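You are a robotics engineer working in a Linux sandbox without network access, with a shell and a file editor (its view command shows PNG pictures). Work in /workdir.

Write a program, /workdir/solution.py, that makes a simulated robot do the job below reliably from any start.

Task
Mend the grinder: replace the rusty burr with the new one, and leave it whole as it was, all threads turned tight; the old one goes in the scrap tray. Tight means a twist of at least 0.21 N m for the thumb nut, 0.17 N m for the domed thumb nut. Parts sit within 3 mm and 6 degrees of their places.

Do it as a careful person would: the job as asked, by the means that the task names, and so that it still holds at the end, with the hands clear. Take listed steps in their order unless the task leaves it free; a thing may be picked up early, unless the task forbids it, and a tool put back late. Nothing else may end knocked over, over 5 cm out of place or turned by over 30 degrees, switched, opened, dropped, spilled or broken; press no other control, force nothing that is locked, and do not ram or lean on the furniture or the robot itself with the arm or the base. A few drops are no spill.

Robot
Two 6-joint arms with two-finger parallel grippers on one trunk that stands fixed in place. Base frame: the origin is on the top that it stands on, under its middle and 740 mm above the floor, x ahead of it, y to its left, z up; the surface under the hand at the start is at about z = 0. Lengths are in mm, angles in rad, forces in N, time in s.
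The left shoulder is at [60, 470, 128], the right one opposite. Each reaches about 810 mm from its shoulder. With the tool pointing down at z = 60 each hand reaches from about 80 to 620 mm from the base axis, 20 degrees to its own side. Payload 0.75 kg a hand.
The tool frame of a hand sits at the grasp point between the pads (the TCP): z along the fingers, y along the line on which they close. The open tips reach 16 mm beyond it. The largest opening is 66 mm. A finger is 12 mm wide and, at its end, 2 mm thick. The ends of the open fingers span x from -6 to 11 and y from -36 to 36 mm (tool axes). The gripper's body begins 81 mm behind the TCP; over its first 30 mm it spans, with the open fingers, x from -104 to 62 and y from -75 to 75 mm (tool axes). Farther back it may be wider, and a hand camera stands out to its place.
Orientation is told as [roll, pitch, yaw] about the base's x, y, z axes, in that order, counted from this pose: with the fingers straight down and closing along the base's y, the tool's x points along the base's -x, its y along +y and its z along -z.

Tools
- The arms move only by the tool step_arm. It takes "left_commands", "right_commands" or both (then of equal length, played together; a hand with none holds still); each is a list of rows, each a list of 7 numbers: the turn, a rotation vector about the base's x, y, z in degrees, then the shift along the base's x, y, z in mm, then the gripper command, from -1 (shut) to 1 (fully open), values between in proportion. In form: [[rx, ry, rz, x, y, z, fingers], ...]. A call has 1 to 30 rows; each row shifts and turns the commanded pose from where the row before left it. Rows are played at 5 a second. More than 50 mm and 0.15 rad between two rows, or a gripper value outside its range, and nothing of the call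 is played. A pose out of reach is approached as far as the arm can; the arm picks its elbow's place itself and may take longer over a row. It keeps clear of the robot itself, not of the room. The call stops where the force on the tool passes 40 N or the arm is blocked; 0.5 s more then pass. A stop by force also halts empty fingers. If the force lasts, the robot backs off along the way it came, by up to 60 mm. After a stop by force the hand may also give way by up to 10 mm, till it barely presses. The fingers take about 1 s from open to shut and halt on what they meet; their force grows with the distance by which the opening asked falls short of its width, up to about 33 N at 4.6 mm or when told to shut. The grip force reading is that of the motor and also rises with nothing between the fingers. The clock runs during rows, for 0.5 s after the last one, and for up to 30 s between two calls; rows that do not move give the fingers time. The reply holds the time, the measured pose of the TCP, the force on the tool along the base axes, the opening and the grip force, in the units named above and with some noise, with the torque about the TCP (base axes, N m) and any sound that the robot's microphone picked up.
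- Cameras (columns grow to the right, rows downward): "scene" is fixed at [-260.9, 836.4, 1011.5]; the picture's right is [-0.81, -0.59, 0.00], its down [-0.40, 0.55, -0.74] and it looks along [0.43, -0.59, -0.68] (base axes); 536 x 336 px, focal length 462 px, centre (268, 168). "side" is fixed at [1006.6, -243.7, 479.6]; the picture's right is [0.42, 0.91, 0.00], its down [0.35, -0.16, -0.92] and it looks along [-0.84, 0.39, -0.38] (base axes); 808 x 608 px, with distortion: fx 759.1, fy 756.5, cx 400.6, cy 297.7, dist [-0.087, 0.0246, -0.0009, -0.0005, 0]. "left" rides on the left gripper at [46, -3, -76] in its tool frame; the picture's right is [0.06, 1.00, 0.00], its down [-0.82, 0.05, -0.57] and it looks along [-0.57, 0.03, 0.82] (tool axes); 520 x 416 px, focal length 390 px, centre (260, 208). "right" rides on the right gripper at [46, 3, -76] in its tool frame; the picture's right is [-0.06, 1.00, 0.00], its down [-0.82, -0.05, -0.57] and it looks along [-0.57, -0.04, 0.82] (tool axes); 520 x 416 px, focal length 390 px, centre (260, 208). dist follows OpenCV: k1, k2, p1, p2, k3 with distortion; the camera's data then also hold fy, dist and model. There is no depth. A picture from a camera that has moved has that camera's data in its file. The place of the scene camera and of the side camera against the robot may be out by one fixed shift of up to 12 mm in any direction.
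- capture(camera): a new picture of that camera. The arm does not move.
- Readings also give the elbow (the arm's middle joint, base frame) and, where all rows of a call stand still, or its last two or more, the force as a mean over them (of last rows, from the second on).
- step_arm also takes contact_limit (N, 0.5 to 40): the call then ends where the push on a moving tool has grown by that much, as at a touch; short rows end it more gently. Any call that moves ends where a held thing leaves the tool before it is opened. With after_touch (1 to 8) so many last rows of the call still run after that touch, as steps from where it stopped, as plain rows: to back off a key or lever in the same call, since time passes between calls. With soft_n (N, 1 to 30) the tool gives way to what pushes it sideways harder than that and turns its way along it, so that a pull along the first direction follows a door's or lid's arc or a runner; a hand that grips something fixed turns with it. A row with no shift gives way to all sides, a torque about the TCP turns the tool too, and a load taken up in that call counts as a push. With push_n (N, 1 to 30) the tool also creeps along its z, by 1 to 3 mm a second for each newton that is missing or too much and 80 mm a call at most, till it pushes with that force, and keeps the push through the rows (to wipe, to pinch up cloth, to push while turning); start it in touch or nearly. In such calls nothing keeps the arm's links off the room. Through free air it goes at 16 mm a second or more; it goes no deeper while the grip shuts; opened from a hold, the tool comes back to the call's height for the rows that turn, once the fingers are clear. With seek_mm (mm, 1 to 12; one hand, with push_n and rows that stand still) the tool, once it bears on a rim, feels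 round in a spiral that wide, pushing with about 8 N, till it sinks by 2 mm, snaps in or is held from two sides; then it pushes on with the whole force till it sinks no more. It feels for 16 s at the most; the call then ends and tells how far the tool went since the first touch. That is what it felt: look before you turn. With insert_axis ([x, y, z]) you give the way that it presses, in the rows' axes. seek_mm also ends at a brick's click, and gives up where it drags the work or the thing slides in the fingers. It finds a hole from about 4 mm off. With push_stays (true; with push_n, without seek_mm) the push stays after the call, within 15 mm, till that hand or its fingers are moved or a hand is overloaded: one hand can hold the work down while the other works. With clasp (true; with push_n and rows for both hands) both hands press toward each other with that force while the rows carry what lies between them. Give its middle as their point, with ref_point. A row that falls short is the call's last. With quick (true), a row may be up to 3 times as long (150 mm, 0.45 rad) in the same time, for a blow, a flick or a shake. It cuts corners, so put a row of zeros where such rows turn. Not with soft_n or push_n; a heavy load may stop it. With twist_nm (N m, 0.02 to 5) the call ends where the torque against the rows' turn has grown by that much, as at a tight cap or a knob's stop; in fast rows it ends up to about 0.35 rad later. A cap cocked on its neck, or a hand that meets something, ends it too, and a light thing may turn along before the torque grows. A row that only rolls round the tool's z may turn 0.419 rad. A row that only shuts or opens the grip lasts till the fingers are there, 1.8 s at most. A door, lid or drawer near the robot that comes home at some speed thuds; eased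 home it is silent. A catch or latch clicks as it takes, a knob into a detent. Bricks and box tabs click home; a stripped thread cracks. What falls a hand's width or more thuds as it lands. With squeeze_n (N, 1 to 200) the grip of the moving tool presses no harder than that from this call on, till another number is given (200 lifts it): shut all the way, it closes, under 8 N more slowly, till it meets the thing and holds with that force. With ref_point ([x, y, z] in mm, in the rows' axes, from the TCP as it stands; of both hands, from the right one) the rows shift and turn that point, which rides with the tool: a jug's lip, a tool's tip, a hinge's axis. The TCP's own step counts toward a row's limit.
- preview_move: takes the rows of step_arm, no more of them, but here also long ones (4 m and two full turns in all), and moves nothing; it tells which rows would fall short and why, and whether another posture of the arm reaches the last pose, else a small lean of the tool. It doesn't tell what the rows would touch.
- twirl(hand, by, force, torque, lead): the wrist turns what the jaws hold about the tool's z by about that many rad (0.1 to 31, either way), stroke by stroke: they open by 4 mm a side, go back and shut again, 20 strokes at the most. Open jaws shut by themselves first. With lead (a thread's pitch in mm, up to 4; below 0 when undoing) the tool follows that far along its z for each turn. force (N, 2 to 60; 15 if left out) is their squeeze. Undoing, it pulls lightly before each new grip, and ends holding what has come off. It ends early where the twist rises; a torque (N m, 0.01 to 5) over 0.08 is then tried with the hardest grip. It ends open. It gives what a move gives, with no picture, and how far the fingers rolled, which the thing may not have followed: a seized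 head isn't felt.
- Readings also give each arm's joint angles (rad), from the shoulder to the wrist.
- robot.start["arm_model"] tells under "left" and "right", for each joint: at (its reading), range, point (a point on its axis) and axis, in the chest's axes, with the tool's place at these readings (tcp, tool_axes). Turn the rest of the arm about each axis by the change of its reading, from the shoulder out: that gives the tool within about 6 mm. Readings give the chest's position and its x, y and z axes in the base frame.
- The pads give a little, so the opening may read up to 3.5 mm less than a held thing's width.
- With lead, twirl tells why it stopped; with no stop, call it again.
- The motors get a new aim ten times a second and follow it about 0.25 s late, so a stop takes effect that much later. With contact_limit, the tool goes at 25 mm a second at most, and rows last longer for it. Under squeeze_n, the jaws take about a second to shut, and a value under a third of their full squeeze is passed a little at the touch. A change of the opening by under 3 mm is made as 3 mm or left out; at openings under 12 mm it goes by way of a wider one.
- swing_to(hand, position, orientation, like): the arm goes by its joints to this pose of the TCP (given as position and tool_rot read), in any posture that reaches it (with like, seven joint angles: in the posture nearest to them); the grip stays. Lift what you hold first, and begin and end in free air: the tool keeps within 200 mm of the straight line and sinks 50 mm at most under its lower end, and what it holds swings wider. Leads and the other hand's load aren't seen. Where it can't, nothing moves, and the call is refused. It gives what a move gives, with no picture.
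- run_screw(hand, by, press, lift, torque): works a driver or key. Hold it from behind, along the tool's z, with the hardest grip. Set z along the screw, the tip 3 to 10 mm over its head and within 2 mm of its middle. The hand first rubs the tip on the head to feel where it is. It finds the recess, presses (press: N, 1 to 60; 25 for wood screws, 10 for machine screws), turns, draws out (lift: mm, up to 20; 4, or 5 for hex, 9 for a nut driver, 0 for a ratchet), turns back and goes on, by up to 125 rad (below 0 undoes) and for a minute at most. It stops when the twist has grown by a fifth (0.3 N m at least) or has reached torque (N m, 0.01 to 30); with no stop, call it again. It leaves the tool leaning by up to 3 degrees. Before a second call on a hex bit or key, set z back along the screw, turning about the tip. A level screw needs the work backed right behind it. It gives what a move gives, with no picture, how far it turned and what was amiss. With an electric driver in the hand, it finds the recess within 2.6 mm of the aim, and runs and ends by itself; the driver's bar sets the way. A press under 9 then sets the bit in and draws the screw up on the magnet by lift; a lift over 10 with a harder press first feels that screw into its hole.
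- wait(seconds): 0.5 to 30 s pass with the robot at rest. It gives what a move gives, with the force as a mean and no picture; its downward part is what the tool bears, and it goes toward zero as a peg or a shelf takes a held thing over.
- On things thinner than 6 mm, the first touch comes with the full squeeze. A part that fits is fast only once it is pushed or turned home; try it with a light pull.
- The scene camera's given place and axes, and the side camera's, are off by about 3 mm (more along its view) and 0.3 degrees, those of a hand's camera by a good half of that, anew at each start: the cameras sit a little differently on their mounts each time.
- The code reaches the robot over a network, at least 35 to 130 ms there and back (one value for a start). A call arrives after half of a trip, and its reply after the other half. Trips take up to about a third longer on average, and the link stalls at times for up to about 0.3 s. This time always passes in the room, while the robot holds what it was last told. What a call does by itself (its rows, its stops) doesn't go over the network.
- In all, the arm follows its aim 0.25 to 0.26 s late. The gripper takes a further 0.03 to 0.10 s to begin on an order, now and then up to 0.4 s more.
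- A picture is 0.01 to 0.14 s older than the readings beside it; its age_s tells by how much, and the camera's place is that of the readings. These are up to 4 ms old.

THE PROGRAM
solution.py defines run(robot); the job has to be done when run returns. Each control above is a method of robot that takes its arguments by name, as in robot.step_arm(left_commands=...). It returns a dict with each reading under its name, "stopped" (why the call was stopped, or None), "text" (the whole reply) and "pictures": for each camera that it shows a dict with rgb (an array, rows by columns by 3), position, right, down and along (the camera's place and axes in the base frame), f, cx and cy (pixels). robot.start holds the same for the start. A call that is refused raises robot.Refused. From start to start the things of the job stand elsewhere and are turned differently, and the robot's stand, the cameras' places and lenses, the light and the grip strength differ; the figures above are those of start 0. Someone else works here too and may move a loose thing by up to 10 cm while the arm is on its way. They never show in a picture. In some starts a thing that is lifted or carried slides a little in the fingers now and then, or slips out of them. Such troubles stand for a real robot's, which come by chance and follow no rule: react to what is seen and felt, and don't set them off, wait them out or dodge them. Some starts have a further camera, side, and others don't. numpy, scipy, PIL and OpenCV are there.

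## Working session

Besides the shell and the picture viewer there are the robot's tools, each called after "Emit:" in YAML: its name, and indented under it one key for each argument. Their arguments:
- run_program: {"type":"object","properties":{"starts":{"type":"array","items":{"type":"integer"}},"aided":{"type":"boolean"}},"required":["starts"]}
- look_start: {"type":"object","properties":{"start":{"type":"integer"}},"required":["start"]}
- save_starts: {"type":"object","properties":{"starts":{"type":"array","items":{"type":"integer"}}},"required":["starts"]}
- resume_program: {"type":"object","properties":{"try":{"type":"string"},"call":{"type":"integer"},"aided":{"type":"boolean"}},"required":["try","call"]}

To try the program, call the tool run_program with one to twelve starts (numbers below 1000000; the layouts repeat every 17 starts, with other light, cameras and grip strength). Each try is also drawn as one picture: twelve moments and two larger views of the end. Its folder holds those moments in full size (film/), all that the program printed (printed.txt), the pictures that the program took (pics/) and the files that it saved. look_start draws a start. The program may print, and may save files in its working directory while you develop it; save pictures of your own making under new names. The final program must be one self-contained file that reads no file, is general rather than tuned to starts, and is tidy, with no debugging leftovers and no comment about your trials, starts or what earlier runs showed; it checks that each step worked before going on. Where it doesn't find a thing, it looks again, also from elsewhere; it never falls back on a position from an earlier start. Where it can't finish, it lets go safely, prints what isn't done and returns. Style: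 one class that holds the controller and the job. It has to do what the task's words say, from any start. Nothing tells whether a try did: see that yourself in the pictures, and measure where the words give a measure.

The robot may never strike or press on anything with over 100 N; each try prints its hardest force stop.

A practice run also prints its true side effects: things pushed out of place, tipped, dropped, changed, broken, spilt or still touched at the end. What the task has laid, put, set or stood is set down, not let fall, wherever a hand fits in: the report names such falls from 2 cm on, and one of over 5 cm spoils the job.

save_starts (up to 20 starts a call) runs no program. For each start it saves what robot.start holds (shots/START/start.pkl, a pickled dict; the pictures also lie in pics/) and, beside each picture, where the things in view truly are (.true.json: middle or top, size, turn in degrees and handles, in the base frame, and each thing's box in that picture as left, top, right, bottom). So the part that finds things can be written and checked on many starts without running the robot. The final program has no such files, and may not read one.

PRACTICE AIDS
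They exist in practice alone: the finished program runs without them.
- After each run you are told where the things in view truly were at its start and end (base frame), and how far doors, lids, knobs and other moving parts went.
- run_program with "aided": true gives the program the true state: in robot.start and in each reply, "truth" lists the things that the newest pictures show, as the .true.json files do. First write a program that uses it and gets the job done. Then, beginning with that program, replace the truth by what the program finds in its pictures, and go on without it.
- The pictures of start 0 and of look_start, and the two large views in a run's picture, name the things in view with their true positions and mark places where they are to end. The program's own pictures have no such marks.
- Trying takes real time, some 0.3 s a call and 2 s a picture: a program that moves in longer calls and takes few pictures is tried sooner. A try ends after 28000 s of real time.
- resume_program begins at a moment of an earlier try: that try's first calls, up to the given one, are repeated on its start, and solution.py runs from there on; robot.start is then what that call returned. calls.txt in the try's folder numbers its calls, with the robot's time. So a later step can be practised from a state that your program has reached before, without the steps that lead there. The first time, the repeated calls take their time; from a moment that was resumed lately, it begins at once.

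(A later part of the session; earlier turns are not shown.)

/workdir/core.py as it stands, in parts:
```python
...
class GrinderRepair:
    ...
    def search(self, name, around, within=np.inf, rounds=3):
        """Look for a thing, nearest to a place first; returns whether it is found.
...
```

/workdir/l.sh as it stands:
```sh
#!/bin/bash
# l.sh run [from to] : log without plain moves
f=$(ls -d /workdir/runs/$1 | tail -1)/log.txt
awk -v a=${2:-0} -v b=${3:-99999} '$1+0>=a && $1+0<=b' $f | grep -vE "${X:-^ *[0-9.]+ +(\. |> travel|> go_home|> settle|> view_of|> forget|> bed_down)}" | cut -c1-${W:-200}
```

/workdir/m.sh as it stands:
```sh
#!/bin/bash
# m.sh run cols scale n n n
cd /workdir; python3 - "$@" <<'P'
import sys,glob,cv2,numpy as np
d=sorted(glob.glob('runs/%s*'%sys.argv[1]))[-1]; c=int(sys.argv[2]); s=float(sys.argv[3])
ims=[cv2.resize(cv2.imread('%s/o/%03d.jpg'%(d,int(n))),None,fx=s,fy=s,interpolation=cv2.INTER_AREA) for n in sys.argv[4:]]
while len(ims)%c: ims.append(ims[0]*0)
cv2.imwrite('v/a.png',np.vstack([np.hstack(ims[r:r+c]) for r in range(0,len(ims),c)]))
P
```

```bash
cd /workdir && ./m.sh 027_start61 2 1 71 72 73 74
```

```text
(no output)
```

View /workdir/v/a.png

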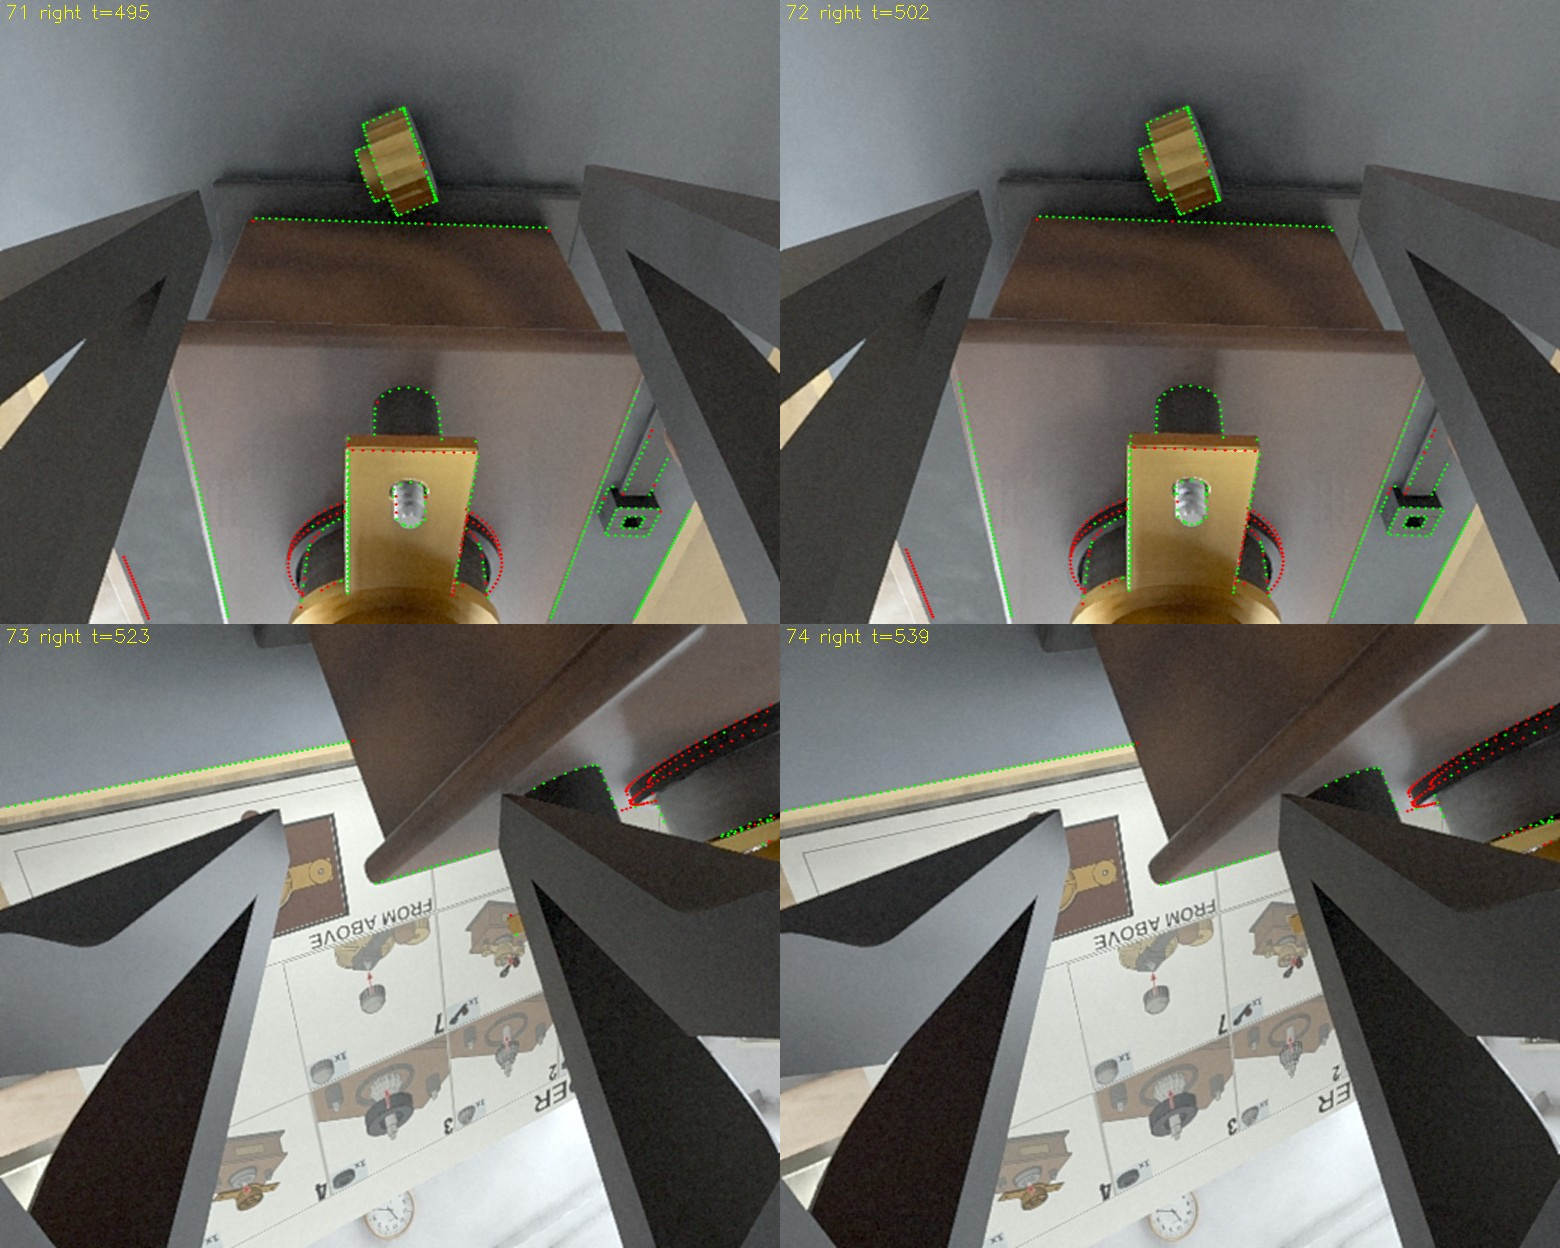

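View /workdir/runs/027_start61/film/11_576s.png

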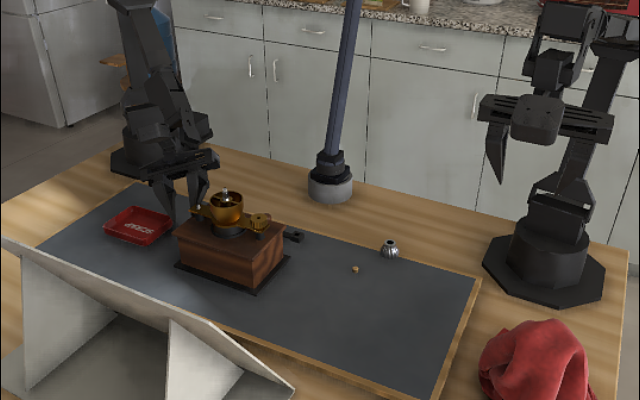

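```bash
cd /workdir && for s in 23 28 30; do echo "=== $s"; grep -E "====|SETBACK|DROP|END|plan |< search" runs/027_start$s/log.txt | cut -c1-170 | tail -42; done
```

```text
=== 23
   2.7 ==== step 0 call 3 wall 4 cpu 1: find the things
  69.7 < search = True
 300.3 < search = True
 318.0 < search = True
 342.6 < search = True
 343.5 ==== step 1 call 123 wall 429 cpu 61: take off the domed nut
 459.9 ==== step 2 call 179 wall 660 cpu 65: take off the crank
 459.9  plan crank 0.1s: left yaw -48 lean 0
 504.4 ==== step 3 call 204 wall 724 cpu 67: take off the second nut
 637.1   DROP second nut at [238.7 165.4 178.5]
 639.4   !! SETBACK dropped
2049.6 < search = False
2800.6 END steps 3 clock 2801 calls 1007 pics 413 wall 3262 cpu 516
=== 28
 843.7   DROP hopper at [268.9 42.4 226.8]
 846.6   !! SETBACK dropped
 902.8 < search = True
 902.8  plan hopper 0.1s: left yaw -6 lean 0
 968.4 ==== step 6 call 464 wall 1613 cpu 126: take off the ring
 968.4  plan ring 0.1s: left yaw -62 lean 0
1042.3 ==== step 7 call 503 wall 1714 cpu 129: put the rusty burr in the tray
1042.3  plan rusty burr 1.6s: right yaw 72 lean 15
1120.8 ==== step 8 call 542 wall 1833 cpu 134: put on the new burr
1120.8  plan new burr 0.1s: left yaw -56 lean 0
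1149.8    DROP new burr at [262.5 63.9 210.5]
1153.5    !! SETBACK dropped
1190.9 < search = True
1190.9  plan new burr 1.3s: none
1190.9  plan new burr 1.6s: none
1190.9  plan new burr 0.5s: left yaw -14 lean 40
1242.1        !! SETBACK left hand out of reach, approached as far as the arm can
1277.7 < search = True
1277.7  plan new burr 0.1s: left yaw -23 lean 0
1348.1 ==== step 9 call 651 wall 2139 cpu 171: put on the ring
1348.1  plan ring 0.1s: left yaw -37 lean 0
1374.8    DROP ring at [284.1 77.6 211.9]
1378.0    !! SETBACK dropped
1421.5 < search = True
1421.5  plan ring 0.2s: left yaw -33 lean 3
1446.2    !! SETBACK the ring has left the fingers
1574.9 < search = True
1574.9  plan ring 0.3s: left yaw 26 lean 16
1600.6    !! SETBACK the ring has left the fingers
1647.9 < search = True
1647.9  plan ring 0.1s: left yaw -77 lean 11
1672.7   !! SETBACK the fingers have missed the ring
1718.9 < search = True
1718.9  plan ring 0.1s: left yaw -119 lean 4
1755.1   !! SETBACK the ring has shifted in the fingers
1784.0     !! SETBACK the ring isn't where it was
2427.5 < search = True
2427.5  plan ring 0.1s: left yaw 21 lean 10
2448.8   !! SETBACK the fingers have missed the ring
2456.7 ==== step 10 call 1020 wall 3382 cpu 430: withdraw the left hand
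2462.4 ==== step 11 call 1021 wall 3386 cpu 430: withdraw the right hand
2462.4 END steps 12 clock 2462 calls 1021 pics 355 wall 3386 cpu 430
=== 30
   2.9 ==== step 0 call 3 wall 4 cpu 1: find the things
  53.7 < search = True
 102.8 < search = True
 119.9 < search = True
 143.2 < search = True
 144.2 ==== step 1 call 49 wall 222 cpu 33: take off the domed nut
 238.9   DROP domed nut at [247.5 118.4 222.5]
 241.6   !! SETBACK dropped
 275.1 < search = True
 275.1  plan domed nut 0.7s: left yaw -38 lean 32
 316.8 ==== step 2 call 129 wall 542 cpu 50: take off the crank
 316.8  plan crank 0.2s: left yaw -8 lean 0
 344.7   DROP crank at [321.2 289.3 213.4]
 348.2   !! SETBACK dropped
 388.1 < search = True
 389.1 ==== step 3 call 159 wall 644 cpu 70: take off the second nut
 545.9   DROP second nut at [359.2 105.6 180.7]
 549.1   !! SETBACK dropped
 597.0 < search = True
 615.7  !! SETBACK stopped in row 10 (left hand): the held thing left the tool; the commanded pose is now the measured one
 643.9  !! SETBACK stopped in row 11 (left hand): the held thing left the tool; the commanded pose is now the measured one
 705.1 ==== step 4 call 338 wall 1228 cpu 102: take off the first nut
 850.9 ==== step 5 call 440 wall 1541 cpu 110: take off the hopper
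 850.9  plan hopper 0.1s: left yaw 7 lean 0
 895.0   DROP hopper at [314.6 -7.0 168.5]
 898.1   !! SETBACK dropped
 953.1 < search = True
 954.1 ==== step 6 call 481 wall 1667 cpu 128: take off the ring
 954.1  plan ring 0.1s: left yaw -58 lean 0
1008.9   DROP ring at [379.5 171.6 203.9]
1012.8   !! SETBACK dropped
1533.1 < search = True
1533.1  plan ring 0.1s: left yaw -62 lean 8
1540.6    !! SETBACK the ring isn't where it was
2803.1 END steps 6 clock 2803 calls 1105 pics 421 wall 3581 cpu 541
```

```bash
cd /workdir && python3 - <<'P'
import re,glob,numpy as np
rows=[]
for f in sorted(glob.glob('runs/02[3-7]_start*/log.txt')):
    prev=''
    for l in open(f):
        m=re.search(r'\. r(\d+) \[(.*?)\] y\S+ l(\d+) F\[(.*?)\].*miss\[(.*?)\]',l)
        if m and ('go_home' in prev or 'travel' in prev):
            F=list(map(float,m[4].split()));ms=list(map(float,m[5].split()))
            rows.append((ms[2],F[2],int(m[3]),f.split('/')[1],l.split()[0]))
        prev=l
rows.sort(reverse=True)
print(len(rows))
for r in rows[:30]: print(r)
P
```

```text
65
(22.1, 16.0, 54, '027_start61', '523.0')
(21.5, 11.6, 54, '027_start61', '539.2')
(21.5, 11.0, 54, '027_start61', '571.5')
(21.4, 10.8, 54, '027_start61', '555.2')
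(14.5, -1.0, 1, '027_start26', '805.6')
(13.0, -1.9, 1, '027_start2024', '1706.4')
(12.4, 2.7, 1, '027_start26', '1212.0')
(12.2, 5.3, 1, '023_start43', '212.9')
(11.8, -0.1, 1, '026_start43', '179.7')
(11.0, -2.8, 1, '027_start26', '2390.2')
(10.6, -4.7, 1, '026_start43', '274.1')
(10.4, -1.3, 1, '027_start30', '960.0')
(10.4, -4.2, 0, '027_start3', '8.0')
(10.3, 1.4, 1, '027_start45', '484.2')
(10.1, 4.5, 0, '023_start36', '8.3')
(10.0, 1.2, 0, '027_start30', '8.5')
(9.8, 0.3, 1, '027_start45', '1804.8')
(9.7, 2.8, 1, '027_start28', '8.2')
(9.7, -5.7, 0, '026_start43', '7.3')
(9.6, 3.8, 0, '027_start61', '7.6')
(9.6, 0.8, 0, '027_start45', '8.2')
(9.6, -1.3, 0, '026_start47', '6.1')
(9.5, 1.3, 0, '023_start43', '7.4')
(9.4, -2.0, 0, '027_start53', '8.5')
(9.3, -0.5, 1, '027_start28', '484.8')
(9.0, -3.8, 1, '027_start2024', '644.7')
(8.8, -1.7, 0, '027_start26', '7.5')
(8.4, -5.5, 0, '027_start23', '5.7')
(7.9, -3.4, 0, '027_start2024', '7.9')
(7.8, -7.4, 0, '026_start2024', '7.8')
```

```bash
cd /workdir && ./l.sh 027_start28 1405 1790 | grep -vE "match |follow|examine|fix_aim" | cut -c1-230 | awk '{print}' | sed -E 's/arm\[[^]]*\]\[[^]]*\] //; s/inn\[[^]]*\] //' | cut -c1-200 | head -90
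```

```text
1408.6     #222 l board:97/0.95 tray:1/0.00 body:372/0.91 new_burr:96/0.71 second_nut:42/0.91 ring:105/0.70  ERR body[3.7 -1.1 -0.0] y0.1; ring[-231.2 22.6 59.8] t23/90
1421.5 < search = True
1421.5 > bring(ring, _)
1421.5  target tilt 0/0 rough 0
1421.5  plan ring 0.2s: left yaw -33 lean 3
1421.5  > take(left, ring, [-6.1 3.6 24.2])
1421.5   > approach(left, ring, _, 20)
1421.5     #223 l board:188/0.98 tray:90/0.70 body:375/0.88 rusty_burr:52/0.80 new_burr:41/0.78 ring:125/0.74 second_nut:51/0.90 crank:15/0.79 domed_nut:12/0.31  ERR bo
1426.6    #224 l board:140/0.97 tray:30/0.59 body:296/0.89 new_burr:54/0.89 ring:106/0.54 second_nut:46/0.87 crank:21/0.76 domed_nut:18/0.75  ERR body[3.6 -1.1 -0.0] y-
1429.8    #225 l board:147/0.97 tray:30/0.65 body:288/0.88 new_burr:60/0.88 ring:121/0.48 second_nut:37/0.85 crank:6/0.48 domed_nut:18/0.78  ERR body[3.5 -1.1 -0.0] y-0
1433.2    #226 l board:132/0.93 tray:30/0.67 body:312/0.83 new_burr:68/0.89 ring:152/0.45 second_nut:30/0.72 domed_nut:20/0.57  ERR body[3.4 -1.1 -0.0] y-0.1; ring[-231
1436.4     #227 l board:92/0.94 tray:31/0.68 body:299/0.87 new_burr:77/0.86 ring:168/0.44 second_nut:13/0.61 domed_nut:15/0.73  ERR body[3.5 -1.1 -0.0] y-0.2; ring[-231.
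1443.1   > lift(left, ring)
1446.2    #228 l board:73/0.94 body:234/0.84 new_burr:21/0.18 ring:177/0.57 second_nut:29/0.83 crank:5/0.48  ERR body[3.5 -1.0 -0.0] y-0.2; ring[-233.9 24.4 70.5] t9/90
1446.2    !! SETBACK the ring has left the fingers
1446.2 > recover()
1446.2  > put_away(left)
1446.2  > lower_away(left)
1446.2  > back_off(left)
1454.8 > search(ring, [264.1 47.4 107.5])
1459.1     #229 l board:181/0.98 tray:88/0.72 body:363/0.87 rusty_burr:52/0.78 new_burr:93/0.70 second_nut:49/0.91 crank:21/0.80 domed_nut:13/0.46 ring:106/0.83  ERR bo
1467.3     #230 l board:85/0.96 body:353/0.89 new_burr:97/0.67 hopper:134/0.72 second_nut:9/0.63 crank:47/0.78 domed_nut:31/0.65 ring:101/0.53  ERR body[3.6 -1.1 -0.0] 
1481.0     #231 l board:97/0.96 tray:1/0.12 body:371/0.89 new_burr:95/0.70 second_nut:42/0.91 ring:108/0.71  ERR body[3.7 -1.0 -0.0] y-0.1; ring[-231.4 22.6 59.4] t25/9
1493.3    #232 l board:185/0.98 tray:90/0.69 body:373/0.89 rusty_burr:52/0.80 new_burr:41/0.74 ring:125/0.73 second_nut:51/0.90 crank:14/0.78 domed_nut:12/0.37  ERR bod
1498.5     #233 l board:170/0.97 tray:66/0.69 body:273/0.90 rusty_burr:43/0.74 new_burr:49/0.68 hopper:97/0.71 second_nut:38/0.89 crank:35/0.79 domed_nut:20/0.48  ERR b
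1503.5     #234 l board:187/0.98 tray:90/0.68 body:424/0.86 rusty_burr:51/0.80 new_burr:94/0.74 second_nut:51/0.92 crank:22/0.81 domed_nut:3/0.22 ring:109/0.87  ERR bod
1511.1     #235 l board:85/0.96 body:350/0.87 new_burr:98/0.74 hopper:134/0.70 second_nut:8/0.67 crank:46/0.77 domed_nut:31/0.62 ring:103/0.57  ERR body[3.6 -1.1 -0.0] 
1525.0     #236 l board:97/0.95 body:379/0.88 new_burr:96/0.71 second_nut:43/0.89 ring:106/0.66  ERR body[3.7 -1.0 -0.0] y-0.1; ring[-230.9 22.6 59.4] t21/90; second nu
1537.8     #237 l board:187/0.98 tray:90/0.66 body:371/0.87 rusty_burr:52/0.82 new_burr:42/0.83 ring:94/0.70 second_nut:51/0.92 crank:15/0.79 domed_nut:13/0.27  ERR bod
1541.3     #238 l board:251/0.98 tray:80/0.62 body:420/0.80 rusty_burr:47/0.78 new_burr:79/0.80 second_nut:34/0.85 crank:3/0.42 ring:95/0.58  ERR body[3.8 -1.0 -0.0] y-
1548.7     #239 l board:86/0.96 body:353/0.87 new_burr:98/0.73 hopper:127/0.70 second_nut:10/0.71 crank:44/0.82 domed_nut:31/0.77 ring:103/0.64  ERR body[3.8 -1.0 -0.0]
1562.0     #240 l board:98/0.95 tray:4/0.36 body:369/0.90 new_burr:95/0.78 second_nut:42/0.89 ring:105/0.84  ERR body[3.7 -1.1 -0.0] y-0.1; ring[-230.9 23.9 62.1] t18/9
1574.9 < search = True
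1574.9 > bring(ring, _)
1574.9  target tilt 0/0 rough 0
1574.9  plan ring 0.3s: left yaw 26 lean 16
1574.9  > take(left, ring, [1.9 0.1 25.1])
1574.9   > approach(left, ring, _, 20)
1574.9     #241 l board:186/0.98 tray:90/0.67 body:374/0.89 rusty_burr:52/0.78 new_burr:42/0.86 ring:133/0.64 second_nut:51/0.90 crank:17/0.80 domed_nut:11/0.28  ERR bo
1582.1    #242 l board:69/0.73 body:415/0.89 new_burr:40/0.75 ring:186/0.56 hopper:54/0.71 crank:117/0.75 domed_nut:37/0.73  ERR body[3.8 -0.9 -0.0] y-0.1; ring[-231.6 
1584.9    #243 l board:32/0.82 body:399/0.87 new_burr:43/0.67 ring:203/0.54 hopper:35/0.72 crank:108/0.78 domed_nut:38/0.67  ERR body[3.8 -0.9 -0.0] y-0.0; ring[-231.7 
1588.1    #244 l board:9/0.69 body:392/0.83 new_burr:48/0.70 ring:209/0.48 hopper:4/0.50 crank:97/0.77 domed_nut:40/0.68  ERR body[3.6 -1.0 -0.0] y-0.1; ring[-231.7 23.
1591.2     #245 l body:355/0.83 new_burr:56/0.67 ring:223/0.48 crank:77/0.71 domed_nut:39/0.67  ERR body[3.5 -0.9 -0.0] y-0.1; ring[-231.7 23.0 60.7] t21/90; crank[6.2 
1597.6   > lift(left, ring)
1600.6    #246 l body:246/0.85 ring:213/0.53 hopper:16/0.65 crank:61/0.79 domed_nut:32/0.68  ERR body[4.4 -1.8 -0.0] y-0.0; ring[-231.6 21.6 80.2] t20/90; hopper[6.7 -1
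1600.6    !! SETBACK the ring has left the fingers
1600.6 > recover()
1600.6  > put_away(left)
1600.6  > lower_away(left)
1600.6  > back_off(left)
1608.8 > search(ring, [266.4 44.6 117.2])
1614.7     #247 l board:176/0.98 tray:88/0.68 body:346/0.90 rusty_burr:52/0.80 new_burr:86/0.80 hopper:2/0.33 second_nut:48/0.91 crank:18/0.70 domed_nut:16/0.41 ring:10
1622.0     #248 l board:84/0.95 body:352/0.86 new_burr:96/0.78 hopper:136/0.73 second_nut:3/0.43 crank:47/0.81 domed_nut:31/0.65 ring:118/0.50  ERR body[4.4 -1.7 -0.0] 
1635.0     #249 l board:97/0.95 body:367/0.89 new_burr:95/0.73 second_nut:41/0.87 ring:102/0.66  ERR body[4.3 -1.6 -0.0] y-0.1; ring[-230.0 24.2 59.8] t11/90; second nu
1647.9 < search = True
1647.9 > bring(ring, _)
1647.9  target tilt 0/0 rough 0
1647.9  plan ring 0.1s: left yaw -77 lean 11
1647.9  > take(left, ring, [0.7 -2.9 24.5])
1647.9   > approach(left, ring, _, 91.36)
1647.9     #250 l board:188/0.98 tray:90/0.62 body:384/0.90 rusty_burr:52/0.74 new_burr:44/0.90 ring:106/0.48 second_nut:51/0.89 crank:20/0.78 domed_nut:9/0.29  ERR bod
1651.7    #251 l board:173/0.97 tray:90/0.70 body:259/0.88 rusty_burr:52/0.82 new_burr:20/0.83 ring:36/0.64 second_nut:50/0.92 domed_nut:9/0.69  ERR body[4.3 -1.4 -0.0]
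1655.2    #252 l board:195/0.98 tray:98/0.72 body:325/0.86 rusty_burr:55/0.85 new_burr:53/0.91 ring:84/0.42 second_nut:55/0.93 domed_nut:11/0.60  ERR body[4.2 -1.3 -0.0
1658.3    #253 l board:222/0.98 tray:93/0.73 body:379/0.84 rusty_burr:29/0.71 new_burr:65/0.83 ring:138/0.38 second_nut:52/0.88  ERR body[4.3 -1.3 -0.0] y0.0; rusty bur
1661.3    #254 l board:219/0.95 tray:74/0.68 body:419/0.81 rusty_burr:13/0.50 new_burr:73/0.89 ring:168/0.32 second_nut:45/0.86  ERR body[4.2 -1.3 -0.0] y0.0; rusty burr
1664.3     #255 l board:217/0.97 tray:62/0.66 body:436/0.80 rusty_burr:9/0.33 new_burr:81/0.90 ring:189/0.34 second_nut:36/0.84  ERR body[4.3 -1.4 -0.0] y0.1; rusty burr
1672.7   !! SETBACK the fingers have missed the ring
1672.7 > recover()
1672.7  > put_away(left)
1672.7  > lower_away(left)
1672.7  > back_off(left)
1680.5 > search(ring, [268.1 46.9 96.3])
1684.6     #256 l board:185/0.98 tray:90/0.62 body:370/0.90 rusty_burr:52/0.78 new_burr:96/0.72 second_nut:51/0.91 crank:16/0.77 domed_nut:12/0.29 ring:97/0.79  ERR bod
1692.5     #257 l board:83/0.95 body:365/0.88 new_burr:96/0.81 hopper:140/0.71 crank:49/0.81 domed_nut:31/0.61 ring:100/0.54  ERR body[3.3 -1.4 -0.0] y-0.0; hopper[6.3 
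1706.2     #258 l board:97/0.95 body:376/0.89 new_burr:96/0.77 second_nut:40/0.87 ring:99/0.66  ERR body[3.2 -1.6 -0.0] y-0.0; ring[-231.2 23.7 65.3] t19/90; second nut
1718.9 < search = True
1718.9 > bring(ring, _)
1718.9  target tilt 0/0 rough 0
1718.9  plan ring 0.1s: left yaw -119 lean 4
1718.9  > take(left, ring, [-0.3 -0.1 26.0])
1718.9   > approach(left, ring, _, 85.71)
1718.9     #259 l board:183/0.98 tray:90/0.68 body:361/0.90 rusty_burr:52/0.81 new_burr:41/0.84 ring:147/0.56 second_nut:51/0.90 crank:16/0.80 domed_nut:12/0.35  ERR bo
1723.6    #260 l board:107/0.95 tray:32/0.69 body:304/0.91 new_burr:31/0.76 ring:132/0.68 second_nut:37/0.90  ERR body[3.3 -1.5 -0.0] y-0.0; ring[-231.5 23.7 61.7] t21/
1727.0    #261 l board:101/0.96 tray:34/0.68 body:362/0.86 new_burr:37/0.79 ring:170/0.64 second_nut:15/0.79  ERR body[3.3 -1.5 -0.0] y-0.1; ring[-231.7 23.4 59.9] t20
1730.4    #262 l board:58/0.92 tray:33/0.70 body:418/0.86 new_burr:62/0.80 ring:205/0.48 second_nut:3/0.43  ERR body[3.3 -1.5 -0.0] y-0.1; ring[-231.6 23.2 59.6] t20/90
1733.5    #263 l board:49/0.90 tray:34/0.71 body:420/0.81 new_burr:77/0.89 ring:230/0.50  ERR body[3.4 -1.6 -0.0] y-0.1; ring[-231.5 23.1 59.9] t21/90
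1736.4     #264 l board:4/0.18 tray:28/0.79 body:388/0.81 new_burr:85/0.88 ring:249/0.42  ERR body[4.4 -1.6 -0.0] y-0.1; ring[-231.5 23.1 59.8] t21/90
1745.0   > lift(left, ring)
1748.0 < bring = left
1748.0 > insert(left, ring)
```

```bash
cd /workdir && ./m.sh 027_start28 3 0.66 229 230 231 227 245 263; grep -E "#2(29|30|31)" runs/027_start28/log.txt | cut -c1-600; tail -3 runs/027_start28/printed.txt
```

```text
1459.1     #229 l arm[2.7 1.4 0.8][-0.6 2.2 -0.6] board:181/0.98 tray:88/0.72 body:363/0.87 rusty_burr:52/0.78 new_burr:93/0.70 second_nut:49/0.91 crank:21/0.80 domed_nut:13/0.46 ring:106/0.83  ERR body[3.6 -1.1 -0.0] y-0.0; rusty burr[3.6 -1.8 -0.2] t0/0; crank[6.5 -0.9 -0.3] y0.2 t1/0; second nut[3.7 -1.4 -0.5] t0/0; domed nut[4.4 -1.7 -1.0] t0/0
1467.3     #230 l arm[2.4 0.9 0.6][-0.6 2.2 -0.6] board:85/0.96 body:353/0.89 new_burr:97/0.67 hopper:134/0.72 second_nut:9/0.63 crank:47/0.78 domed_nut:31/0.65 ring:101/0.53  ERR body[3.6 -1.1 -0.0] y-0.1; hopper[6.3 -1.7 -0.6] y-0.6 t0/0; crank[6.5 -1.0 -0.4] y0.3 t1/0; second nut[3.7 -1.5 -0.5] t0/0; domed nut[4.4 -1.7 -1.0] t0/0
1481.0     #231 l arm[2.9 0.7 0.6][-0.8 2.3 -0.7] board:97/0.96 tray:1/0.12 body:371/0.89 new_burr:95/0.70 second_nut:42/0.91 ring:108/0.71  ERR body[3.7 -1.0 -0.0] y-0.1; ring[-231.4 22.6 59.4] t25/90; second nut[3.4 -1.4 -0.5] t0/0
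Setback (put on the ring): the fingers have missed the ring
Not done: put on the ring; put on the hopper; put on the first nut; put on the second nut; put on the crank; put on the domed nut; square up the crank; check the work
END steps 12 clock 2462 calls 1021 pics 355 wall 3386 cpu 430
```

View /workdir/v/a.png

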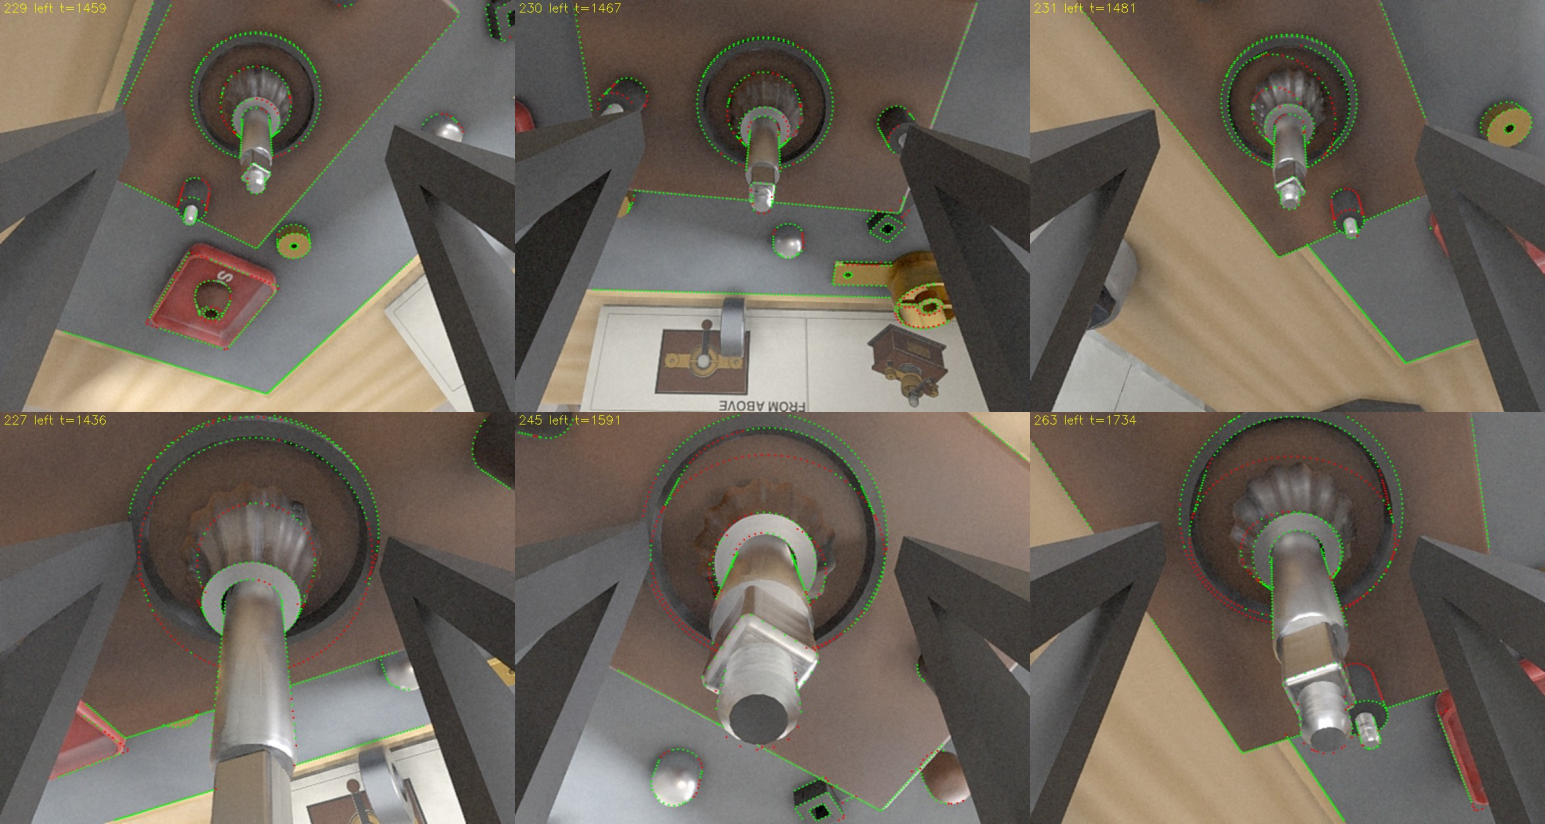

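```bash
cd /workdir && sed -n 140,260p p6_see.py; cat p4_pics.py | sed -n 60,110p
```

```text
        normals *= np.copysign(1, ((project(view, camera, points + 0.1 * outward) - pixels) * normals).sum(1))[:, None]
        return Record(points=points, pixels=pixels, normals=normals, contrast=contrast, owner=owner)

    def sensitivity(self, view, names, seen, directions):
        """How far each point moves in the picture, along its direction, with every unknown."""
        camera = self.where(view.hand + " camera")
        local = carry(inverse(camera), seen.points)
        slope = np.c_[directions, -(directions * local[:, :2]).sum(1) / local[:, 2]] * view.f / local[:, 2:]
        slope = slope @ camera[:3, :3].T
        jacobian = np.zeros((len(local), len(self.covariance)))
        movers = [(seen.owner == i, name, 1) for i, name in enumerate(names)]
        for rows, name, sign in movers + [(np.ones(len(local), bool), view.hand + " camera", -1)]:
            for link in self.chain(name) if rows.any() else ():
                lever = seen.points[rows] - self.where(link)[:3, 3]
                jacobian[rows] += sign * np.c_[slope[rows], np.cross(lever, slope[rows])] @ self.motions(link)
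        return jacobian

    def first_guess(self, view, names, reach):
        """The likeliest change of the unknowns that slides these things onto their edges."""
        seen = self.edges_in(view, names)
        if len(seen.points) < 12:
            return None
        shift, _ = slide(view, seen, reach)
        jacobian = np.array([self.sensitivity(view, names, seen, np.tile(axis, (len(seen.points), 1))).mean(0) for axis in np.eye(2)])
        return self.covariance @ jacobian.T @ np.linalg.solve(jacobian @ self.covariance @ jacobian.T + np.eye(2), shift)

    def fit(self, view, names, change=None, widest=12.0):
        """Fit the things' edges to the picture and update the filter; notes in the view how well each fits."""
        size, before = len(self.covariance), self.poses()
        change = np.zeros(size) if change is None else change
        for share, least in ((1.3, 2.5), (1.0, 2.5), (0.7, 2), (0.45, 2), (0.3, 1.5), (0.15, 1.2), (0, 1), (0, 1)):
            self.correct(before, change)
            seen = self.edges_in(view, names)
            if len(seen.points) < 6:
                self.correct(before, 0 * change)
                return
            jacobian = self.sensitivity(view, names, seen, seen.normals)
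            expected = np.sqrt(np.maximum(((jacobian @ self.covariance) * jacobian).sum(1), 0))
            width = np.maximum(share * np.minimum(expected, widest), least)
            offsets, strength = crossings(view, seen, int(2.5 * width.max()) + 1)
            votes = strength * np.exp(-0.5 * (offsets / width[:, None]) ** 2)
            total = votes.sum(1)
            residual = (votes * offsets).sum(1) / (total + 1e-9)
            weighted = jacobian.T * total / (total + 0.15) / (1.5 + width) ** 2
            information = weighted @ jacobian
            gain = np.linalg.solve(np.eye(size) + self.covariance @ information, self.covariance)
            change = gain @ (weighted @ residual + information @ change)
        self.correct(before, change)
        self.covariance = (gain + gain.T) / 2
        telling = sample(view.unexplained, seen.pixels[None])[0] > 0.5
        for i, name in enumerate(names):
            own = telling & (seen.owner == i)
            view.hits[name], view.normals[name] = np.minimum(2 * total[own], 1), seen.normals[own]

    def find_fingers(self, hand):
        """Learn from the fingers in the first picture how the camera sits on the hand."""
        view, names = self.as_view(hand, self.robot.start["pictures"][hand]), [hand + " fingers"]
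        self.fit(view, names, self.first_guess(view, names, 24), widest=6)

    def missing(self, view, name, least=0.4):
        """Whether a thing, with all that is on it, should be plain to see in the picture, and isn't."""
        share, count = support([view], self.family(name))
        return count >= (60 if name == "body" else 30) and share < least

    def look(self, hand, *watched):
        """Take a picture and bring the model up to date, following watched things that have moved a little."""
        view, names = self.photograph(hand), self.known()
        if not names:
            return view
        before, covariance, tilting = self.poses(), self.covariance, self.motions(hand)[3:5]
        if np.trace(tilting @ covariance @ tilting.T) > np.radians(1.7) ** 2:
            self.fit(view, names, self.first_guess(view, names, 56), widest=8)
            return view
        self.fit(view, names)
        strayed = [name for name in dict.fromkeys(("body", self.held(hand), *watched))
                   if name in names and self.things[name].on != "body"
                   and self.missing(view, name, 0.7 if name == self.held(hand) else 0.55)]
        if strayed:
            self.correct(before, np.zeros(len(covariance)))
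            self.covariance = covariance
            for name in strayed:
                self.follow(view, name)
            self.fit(view, names)
        return view

    def follow(self, view, name):
        """Find a thing again close to where it was."""
        thing, pose, tool = self.things[name], self.where(name), self.where(view.hand)
        if thing.on in HANDS:
            swings = [0] if PARTS[name].tight else np.radians(np.arange(-42, 43, 6))
            poses = [swung(frame(place=slid * tool[:3, 2]) @ pose, angle * tool[:3, 1], carry(tool, PAD * UP))
                     for slid, angle in product((-4, 0, 4, 8), swings)]
        else:
            poses = [swung(pose, angle * UP, self.middle(name))
                     for angle in np.radians(np.arange(-15, 16, 3) if thing.shape.period else [0])]
        stayed, moved = self.match(view, name, [pose], 4), self.match(view, name, poses, 10 if thing.on in HANDS else WIDEST_SLIDE)
        if moved and moved[0].score > max(LIKELY, stayed[0].score + 0.08 if stayed else 0):
            thing.pose = inverse(self.where(thing.on)) @ moved[0].pose
            self.doubt(name, slip(thing.pose, 2) + spread(1) if thing.on in HANDS else spread(3, 0, 0, 3))

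    def match(self, view, name, poses, reach):
        """Slide a thing level from each pose to where it lies best on the picture's edges; best first."""
        thing, camera, found = self.things[name], self.where(view.hand + " camera"), []
        kept, eye = thing.pose, camera[:3, 3]
        for pose in poses:
            thing.pose = inverse(self.where(thing.on)) @ pose
            seen = self.edges_in(view, self.family(name), 6)
            if len(seen.points) >= 10:
                shift, total = slide(view, seen, reach)
                anchor = seen.points.mean(0)
                ray = camera[:3, :3] @ np.append((project(view, camera, anchor) + shift - view.centre) / view.f, 1)
                way = eye + ray * (anchor[2] - eye[2]) / ray[2] - anchor
                found.append(Record(score=total / (len(seen.points) + 8), pose=frame(place=way) @ pose))
        thing.pose = kept
        return sorted(found, key=score, reverse=True)

def slide(view, seen, reach):
    """The shift in pixels at which the model points lie best on edges, and their summed score."""
    total = np.zeros((reach + 1, reach + 1), np.float32)
    directions = np.round(bearing(seen.normals.T) * 8 / np.pi).astype(int) % 16
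    for (u, v), direction, contrast in zip(np.round(seen.pixels).astype(int) + WIDEST_SLIDE - reach, directions, seen.contrast):
        total += edge_map(view, direction, contrast)[v:v + 2 * reach + 1:2, u:u + 2 * reach + 1:2]
    row, column = np.unravel_index(total.argmax(), total.shape)
    return 2.0 * np.array([column, row]) - reach, total[row, column]


def score(guess):
    return guess.score


def distinct(guesses, shape, most):
    """The first of the guesses that aren't much like an earlier one."""
    marks, kept = shape.middle + 20 * np.array([-UP, UP, heading(0) * bool(shape.period)]), []
    for guess in guesses:
        if all(np.linalg.norm(carry(guess.pose, marks) - carry(other.pose, marks), axis=1).max() > 7 for other in kept):
            kept.append(guess)
    return kept[:most]


def support(views, names):
    """The share of these things' edges that the pictures bear out, and how many points that rests on."""
    hits = np.concatenate([view.hits.get(name, ()) for view, name in product(views, names)])
    return hits.sum() / (len(hits) + 4), len(hits)


def weakest_support(view, name):
    """The share of a thing's edges borne out in the direction where it is least; a few straight lines fit by chance."""
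    normals, hits = view.normals.get(name, np.zeros((0, 2))), view.hits.get(name, np.zeros(0))
    weights = (normals @ np.array([heading(angle)[:2] for angle in np.arange(8) * np.pi / 8]).T) ** 4
    return ((hits @ weights + 1) / (weights.sum(0) + 2)).min()


def slip(pose, size):
    """Covariance of a held thing that may have slid along the fingers or swung about the pads, by about so much."""
    lever = np.eye(6)
    lever[:3, 3:] = np.cross(np.eye(3), pose[:3, 3] - PAD * UP).T
    return lever @ np.diag((size * np.r_[0.25, 0.1, 0.8, np.radians([0.3, 1.5, 0.9])]) ** 2) @ lever.T
```

```bash
cd /workdir && cat dev/dbg.py dev/driver_full.py dev/ed.py build.sh
```

```text
import sys,pickle,os,time,glob,traceback,shutil
for k in ('OMP_NUM_THREADS','OPENBLAS_NUM_THREADS','MKL_NUM_THREADS'): os.environ[k]='1'
sys.path.insert(0,'/workdir')
from core import *
import core
cv2.setNumThreads(1)
np.set_printoptions(precision=2,suppress=True,linewidth=200)
TRUE={'body':'spice grinder body','new burr':'new burr','rusty burr':'rusty burr','ring':'grinding ring','hopper':'grinder hopper','crank':'grinder crank','first nut':'thumb nut','second nut':'thumb nut','domed nut':'domed thumb nut','tray':'scrap tray','board':'grey work board'}
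def overlay(job,view,names=None,s=1.5,gamma=0.65):
    im=cv2.resize((255*(view.rgb[:,:,::-1]/255.)**gamma).astype(np.uint8),None,fx=s,fy=s,interpolation=cv2.INTER_CUBIC)
    names=names or job.known()
    if not names: return im
    seen=job.edges_in(view,names)
    if len(seen.points):
        off,st=crossings(view,seen,4); hit=(st*np.exp(-off**2/2)).sum(1)>0.25
        for p,k in zip(seen.pixels,hit): cv2.circle(im,tuple(int(round(a*16)) for a in (p+.5)*s-.5),13,(0,255,0) if k else (0,0,255),-1,cv2.LINE_AA,4)
    return im
def snapshot(job):
    return dict(reply={k:v for k,v in job.reply.items() if k not in('pictures','text','arm_model')},things={n:(t.on,t.pose.copy(),t.known) for n,t in job.things.items()},cov=job.covariance.astype(np.float32))
def f1(v): return '['+' '.join('%.1f'%a for a in v)+']'
class Spy:
    def __init__(s,robot): s.r=robot; s.calls=0; s.truth=None; s.start=robot.start; s.Refused=robot.Refused; s.wait=0
    def call(s,name,**k):
        t=time.time(); s.calls+=1
        try: r=getattr(s.r,name)(**k)
        finally: s.wait+=time.time()-t
        if r.get('truth'): s.truth=r['truth']
        return r
    def step_arm(s,**k): s.last=k; return s.call('step_arm',**k)
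    def swing_to(s,**k): return s.call('swing_to',**k)
    def capture(s,**k): return s.call('capture',**k)
class Halt(BaseException): pass
def brief(a):
    if isinstance(a,np.ndarray): return f1(a[:3,3]) if a.shape==(4,4) else f1(a) if a.ndim==1 else '..'
    if isinstance(a,float): return '%.2f'%a
    if isinstance(a,(str,int,bool,type(None))): return str(a)
    if isinstance(a,tuple): return '('+','.join(map(brief,a))+')'
    return '_'
def traced(name):
    def f(s,*a,**k):
        s.log('> %s(%s)'%(name,', '.join(map(brief,a)))); s.depth+=1
        try: r=getattr(GrinderRepair,name)(s,*a,**k)
        except Setback as e:
            s.flush()
            if not hasattr(e,'told'): e.told=1; s.log('!! SETBACK %s'%e)
            raise
        finally: s.depth-=1
        if r is not None and not isinstance(r,Record): s.log('< %s = %s'%(name,brief(r)))
        return r
    return f
class Dev(GrinderRepair):
    limit=4500; until=None; most_setbacks=12
    def __init__(s,robot):
        s.n=0; s.depth=0; s.view=None; s.out=open('log.txt','w',buffering=1); s.t0=time.time(); s.done=0; s.setbacks=0
        for d in 'os': os.makedirs(d,exist_ok=True)
        shutil.copy('/workdir/core.py','core_used.py')
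        robot=Spy(robot)
        if robot.start['clock']>1:
            key='%.1f_%.1f'%(robot.start['clock'],robot.start['left_position'][0]+robot.start['right_position'][1])
            p=sorted(glob.glob('/workdir/runs/*/ckpt_*_%s.pkl'%key))[0]; c=pickle.load(open(p,'rb'))
            super().__init__(Record(start=c['start'])); s.robot=robot; s.reply=robot.start; robot.start=c['start']; robot.calls=c['calls']
            for n,(on,pose,known) in c['things'].items(): t=s.things[n]; t.on,t.pose,t.known=on,pose,known
            s.covariance=c['cov'].astype(float)
            for h in HANDS: s.arms[h].__dict__.update(c['arms'][h].__dict__)
            s.__dict__.update(c['more']); s.resumed=True; print('resumed',p)
        else: super().__init__(robot); s.resumed=False
        pickle.dump(dict(robot.start),open('s/start.pkl','wb'))
    def log(s,t): s.out.write('%6.1f %s%s\n'%(s.reply['clock'],' '*s.depth,t))
    def find_fingers(s,hand):
        if not s.resumed: super().find_fingers(hand)
    def fix_aim(s,hand):
        if s.resumed and not s.n_played: return
        r=s.reply; a=s.where(hand); extra=[l[:150] for l in r['text'].split('\n') if l and not l.startswith(('left_','right_','chest','clock','stops so far'))] if s.robot.calls>2 else ''
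        super().fix_aim(hand); s.log('fix_aim %s T%.2f %s %s'%(f1(gap(a,s.where(hand))[:3]),r[hand+'_wrist_torque'][2],'REFUSED' if r is s.reply else s.reply['stopped'] or '',extra))
    n_played=0
    def as_view(s,hand,picture):
        s.flush()
        v=super().as_view(hand,picture); s.n+=1; v.n=s.n; v.e0=s.arm_error(hand,s.reading(hand)); v.rec=dict(n=s.n,hand=hand,picture=picture,before=snapshot(s),truth=s.robot.truth); s.view=v; v.depth=s.depth; return v
    def errors(s,v):
        out=[]
        for n,tn in TRUE.items():
            T=[t for t in v.rec['truth'] or () if t['name']==tn]
            if T and s.things[n].known and len(v.hits.get(n,()))>8 and (n=='body' or s.things[n].on!='body' or n==getattr(s,'focus',0) ) and n!='board':
                m=s.middle(n); t=min(T,key=lambda t:np.linalg.norm(t['centre']-m)); e=m-t['centre']
                if n=='body': e=s.where(n)[:3,3]-np.r_[t['centre'][:2],90]
                if n in('body',getattr(s,'focus',0)) or np.linalg.norm(e)>3:
                    per=s.things[n].shape.period
                    out.append('%s%s'%(n,f1(e))+(' y%.1f'%np.degrees(wrap(yaw_of(s.where(n))-np.radians(t['yaw']),per)) if per else '')+(' t%.0f/%.0f'%(np.degrees(tilt_of(s.where(n))),t.get('tilt',0)) if n!='body' else ''))
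        return '  ERR '+'; '.join(out) if out else ''
    def flush(s):
        v,s.view=s.view,None
        if v is None: return
        v.rec['after']=snapshot(s); pickle.dump(v.rec,open('s/%03d.pkl'%v.n,'wb'))
        im=overlay(s,v); cv2.putText(im,'%d %s t=%.0f'%(v.n,v.hand,s.reply['clock']),(5,18),0,0.6,(0,255,255),1); cv2.imwrite('o/%03d.jpg'%v.n,im,[1,90])
        e=s.arm_error(v.hand,s.reading(v.hand))
        s.log('#%d %s arm%s%s '%(v.n,v.hand[0],f1(e[:3]),f1(np.degrees(e[3:])))+('inn%s '%f1((e-v.e0)*np.r_[1,1,1,57.3,57.3,57.3]) if np.abs((e-v.e0)*np.r_[1,1,1,230,230,230]).max()>2.5 else '')+' '.join('%s:%d/%.2f'%(k.replace(' ','_'),len(a),support([v],[k])[0]) for k,a in v.hits.items() if len(a))+s.errors(v))
    def play(s,hand,poses=(),opening=None,rest=0,**k):
        s.flush()
        s.n_played+=1
        if s.reply['clock']>s.limit: raise Halt('time')
        try: return super().play(hand,poses,opening,rest,**k)
        finally:
            r=s.reply; w=s.where(hand)
            extra=[l[:150] for l in r['text'].split('\n') if l and not l.startswith(('left','right','chest','clock','stops so far'))]
            s.log('. %s%d %s y%.0f l%.0f F%s T%.2f w%.1f%s %s'%(hand[0],len(poses)+rest,f1(w[:3,3]),np.degrees(yaw_of(w)),180-np.degrees(tilt_of(w)),f1(r[hand+'_force']),r[hand+'_wrist_torque'][2],r[hand+'_grip_width'],' '+str({a:round(float(b),2) for a,b in k.items()}) if k else '',extra or ''))
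    def glide(s,hand,*goals,**k):
        r=super().glide(hand,*goals,**k); m=gap(goals[-1],s.where(hand))
        s.out.seek(s.out.tell()-1); s.out.write(' miss%s%s\n'%(f1(m[:3]),f1(np.degrees(m[3:])))); return r
    def match(s,view,name,poses,reach):
        t=time.process_time(); r=super().match(view,name,poses,reach)
        s.log('match %s n=%d reach %d %.1fs: '%(name,len(poses),reach,time.process_time()-t)+' '.join('%.2f%s'%(g.score,f1(carry(g.pose,s.things[name].shape.middle))) for g in r[:3])); return r
    def plan(s,name,target,rough=False):
        t=time.process_time(); r=super().plan(name,target,rough); s.log('target tilt %.0f/%.0f rough %d'%(np.degrees(target.tilt),np.degrees(tilt_of(target.places[0])),rough))
        if r: w=s.where(name)@r[1]; s.log('plan %s %.1fs: %s yaw %.0f lean %.0f'%(name,time.process_time()-t,r[0],np.degrees(yaw_of(w)),180-np.degrees(tilt_of(w))))
        else: s.log('plan %s %.1fs: none'%(name,time.process_time()-t))
        return r
    def steps(s): return super().steps()[s.done:s.until]
    def recover(s):
        s.setbacks+=1
        if s.setbacks>s.most_setbacks: raise Halt('setbacks')
        return traced('recover')(s)
    def attempt(s,text,step,*a):
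        s.flush(); s.focus=a[0] if a else None
        if s.robot.calls:
            if not text.startswith('withdraw'): s.play('left',rest=1) if not s.arms['left'].idle else s.play('right',rest=1) if not s.arms['right'].idle else None
            key='%.1f_%.1f'%(s.reply['clock'],s.reply['left_position'][0]+s.reply['right_position'][1])
            more={k:v for k,v in s.__dict__.items() if k in('keep_off','tightened','handled','done','n') or k in getattr(s,'KEEP',())}
            pickle.dump(dict(snapshot(s),start=dict(s.robot.start),arms=s.arms,more=more,calls=s.robot.calls),open('ckpt_%02d_%s.pkl'%(s.done,key),'wb'))
        s.log('==== step %d call %d wall %.0f cpu %.0f: %s'%(s.done,s.robot.calls,time.time()-s.t0,time.process_time(),text))
        r=super().attempt(text,step,*a); s.done+=1
        return r
    def go(s):
        try: s.run()
        except Halt as e: print('HALT',e)
        except Exception: t=traceback.format_exc(); s.log(t); print('CRASH step',s.done,t[-500:])
        finally:
            s.flush(); t='END steps %d clock %.0f calls %d pics %d wall %.0f cpu %.0f'%(s.done,s.reply['clock'],s.robot.calls,s.n,time.time()-s.t0,time.process_time()); s.log(t); print(t)
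for n in 'search examine hover view_of find_grinder find_board follow forget go_home travel approach take lift sink let_go set_down bring insert line_up catch_thread comes_free stroke_range unscrew screw_on turn_back_crank tighten back_off put_away lower_away settle bed_down'.split():
    if hasattr(GrinderRepair,n): setattr(Dev,n,traced(n))
import sys; sys.path.insert(0,'/workdir/dev')
from dbg import *
DROPS=(23,26,28,30)
class Dropper(Dev):
    dropped=-1; chance=0.6
    def play(s,hand,poses=(),opening=None,rest=0,**k):
        name=s.held(hand)
        if name and s.dropped<s.done and len(poses)>13 and np.linalg.norm(poses[-1][:3,3]-s.arms[hand].aim[:3,3])>80:
            s.dropped=s.done
            if s.rng.random()<s.chance:
                Dev.play(s,hand,poses[:s.rng.integers(1,len(poses)-7)])
                s.log('DROP %s at %s'%(name,f1(s.middle(name))))
                Dev.play(s,hand,opening=min(PARTS[name].shape.width+6,66),rest=1); Dev.play(s,hand,opening=0,rest=2)
                s.log('!! SETBACK dropped'); e=Setback('dropped'); e.told=1; raise e
        return Dev.play(s,hand,poses,opening,rest,**k)
def run(robot):
    n=int(os.getcwd().split('start')[-1])
    Dev.limit=2800; Dev.most_setbacks=5
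    if n in DROPS:
        Dev.most_setbacks=30; Dropper.rng=np.random.default_rng(n); Dropper(robot).go()
    else: Dev(robot).go()
def sub(f,a,b,n=1):
    f='/workdir/'+f; s=open(f).read(); assert s.count(a)>=1,(f,a); assert n==0 or s.count(a)==1,('many',f,a); open(f,'w').write(s.replace(a,b))
def between(f,a,b,new):
    f='/workdir/'+f; s=open(f).read(); i=s.index(a); k=s.index(b,i+1) if b else len(s); open(f,'w').write(s[:i]+new+s[k:])
#!/bin/bash
cd /workdir; cat p[0-9]_*.py > core.py
```

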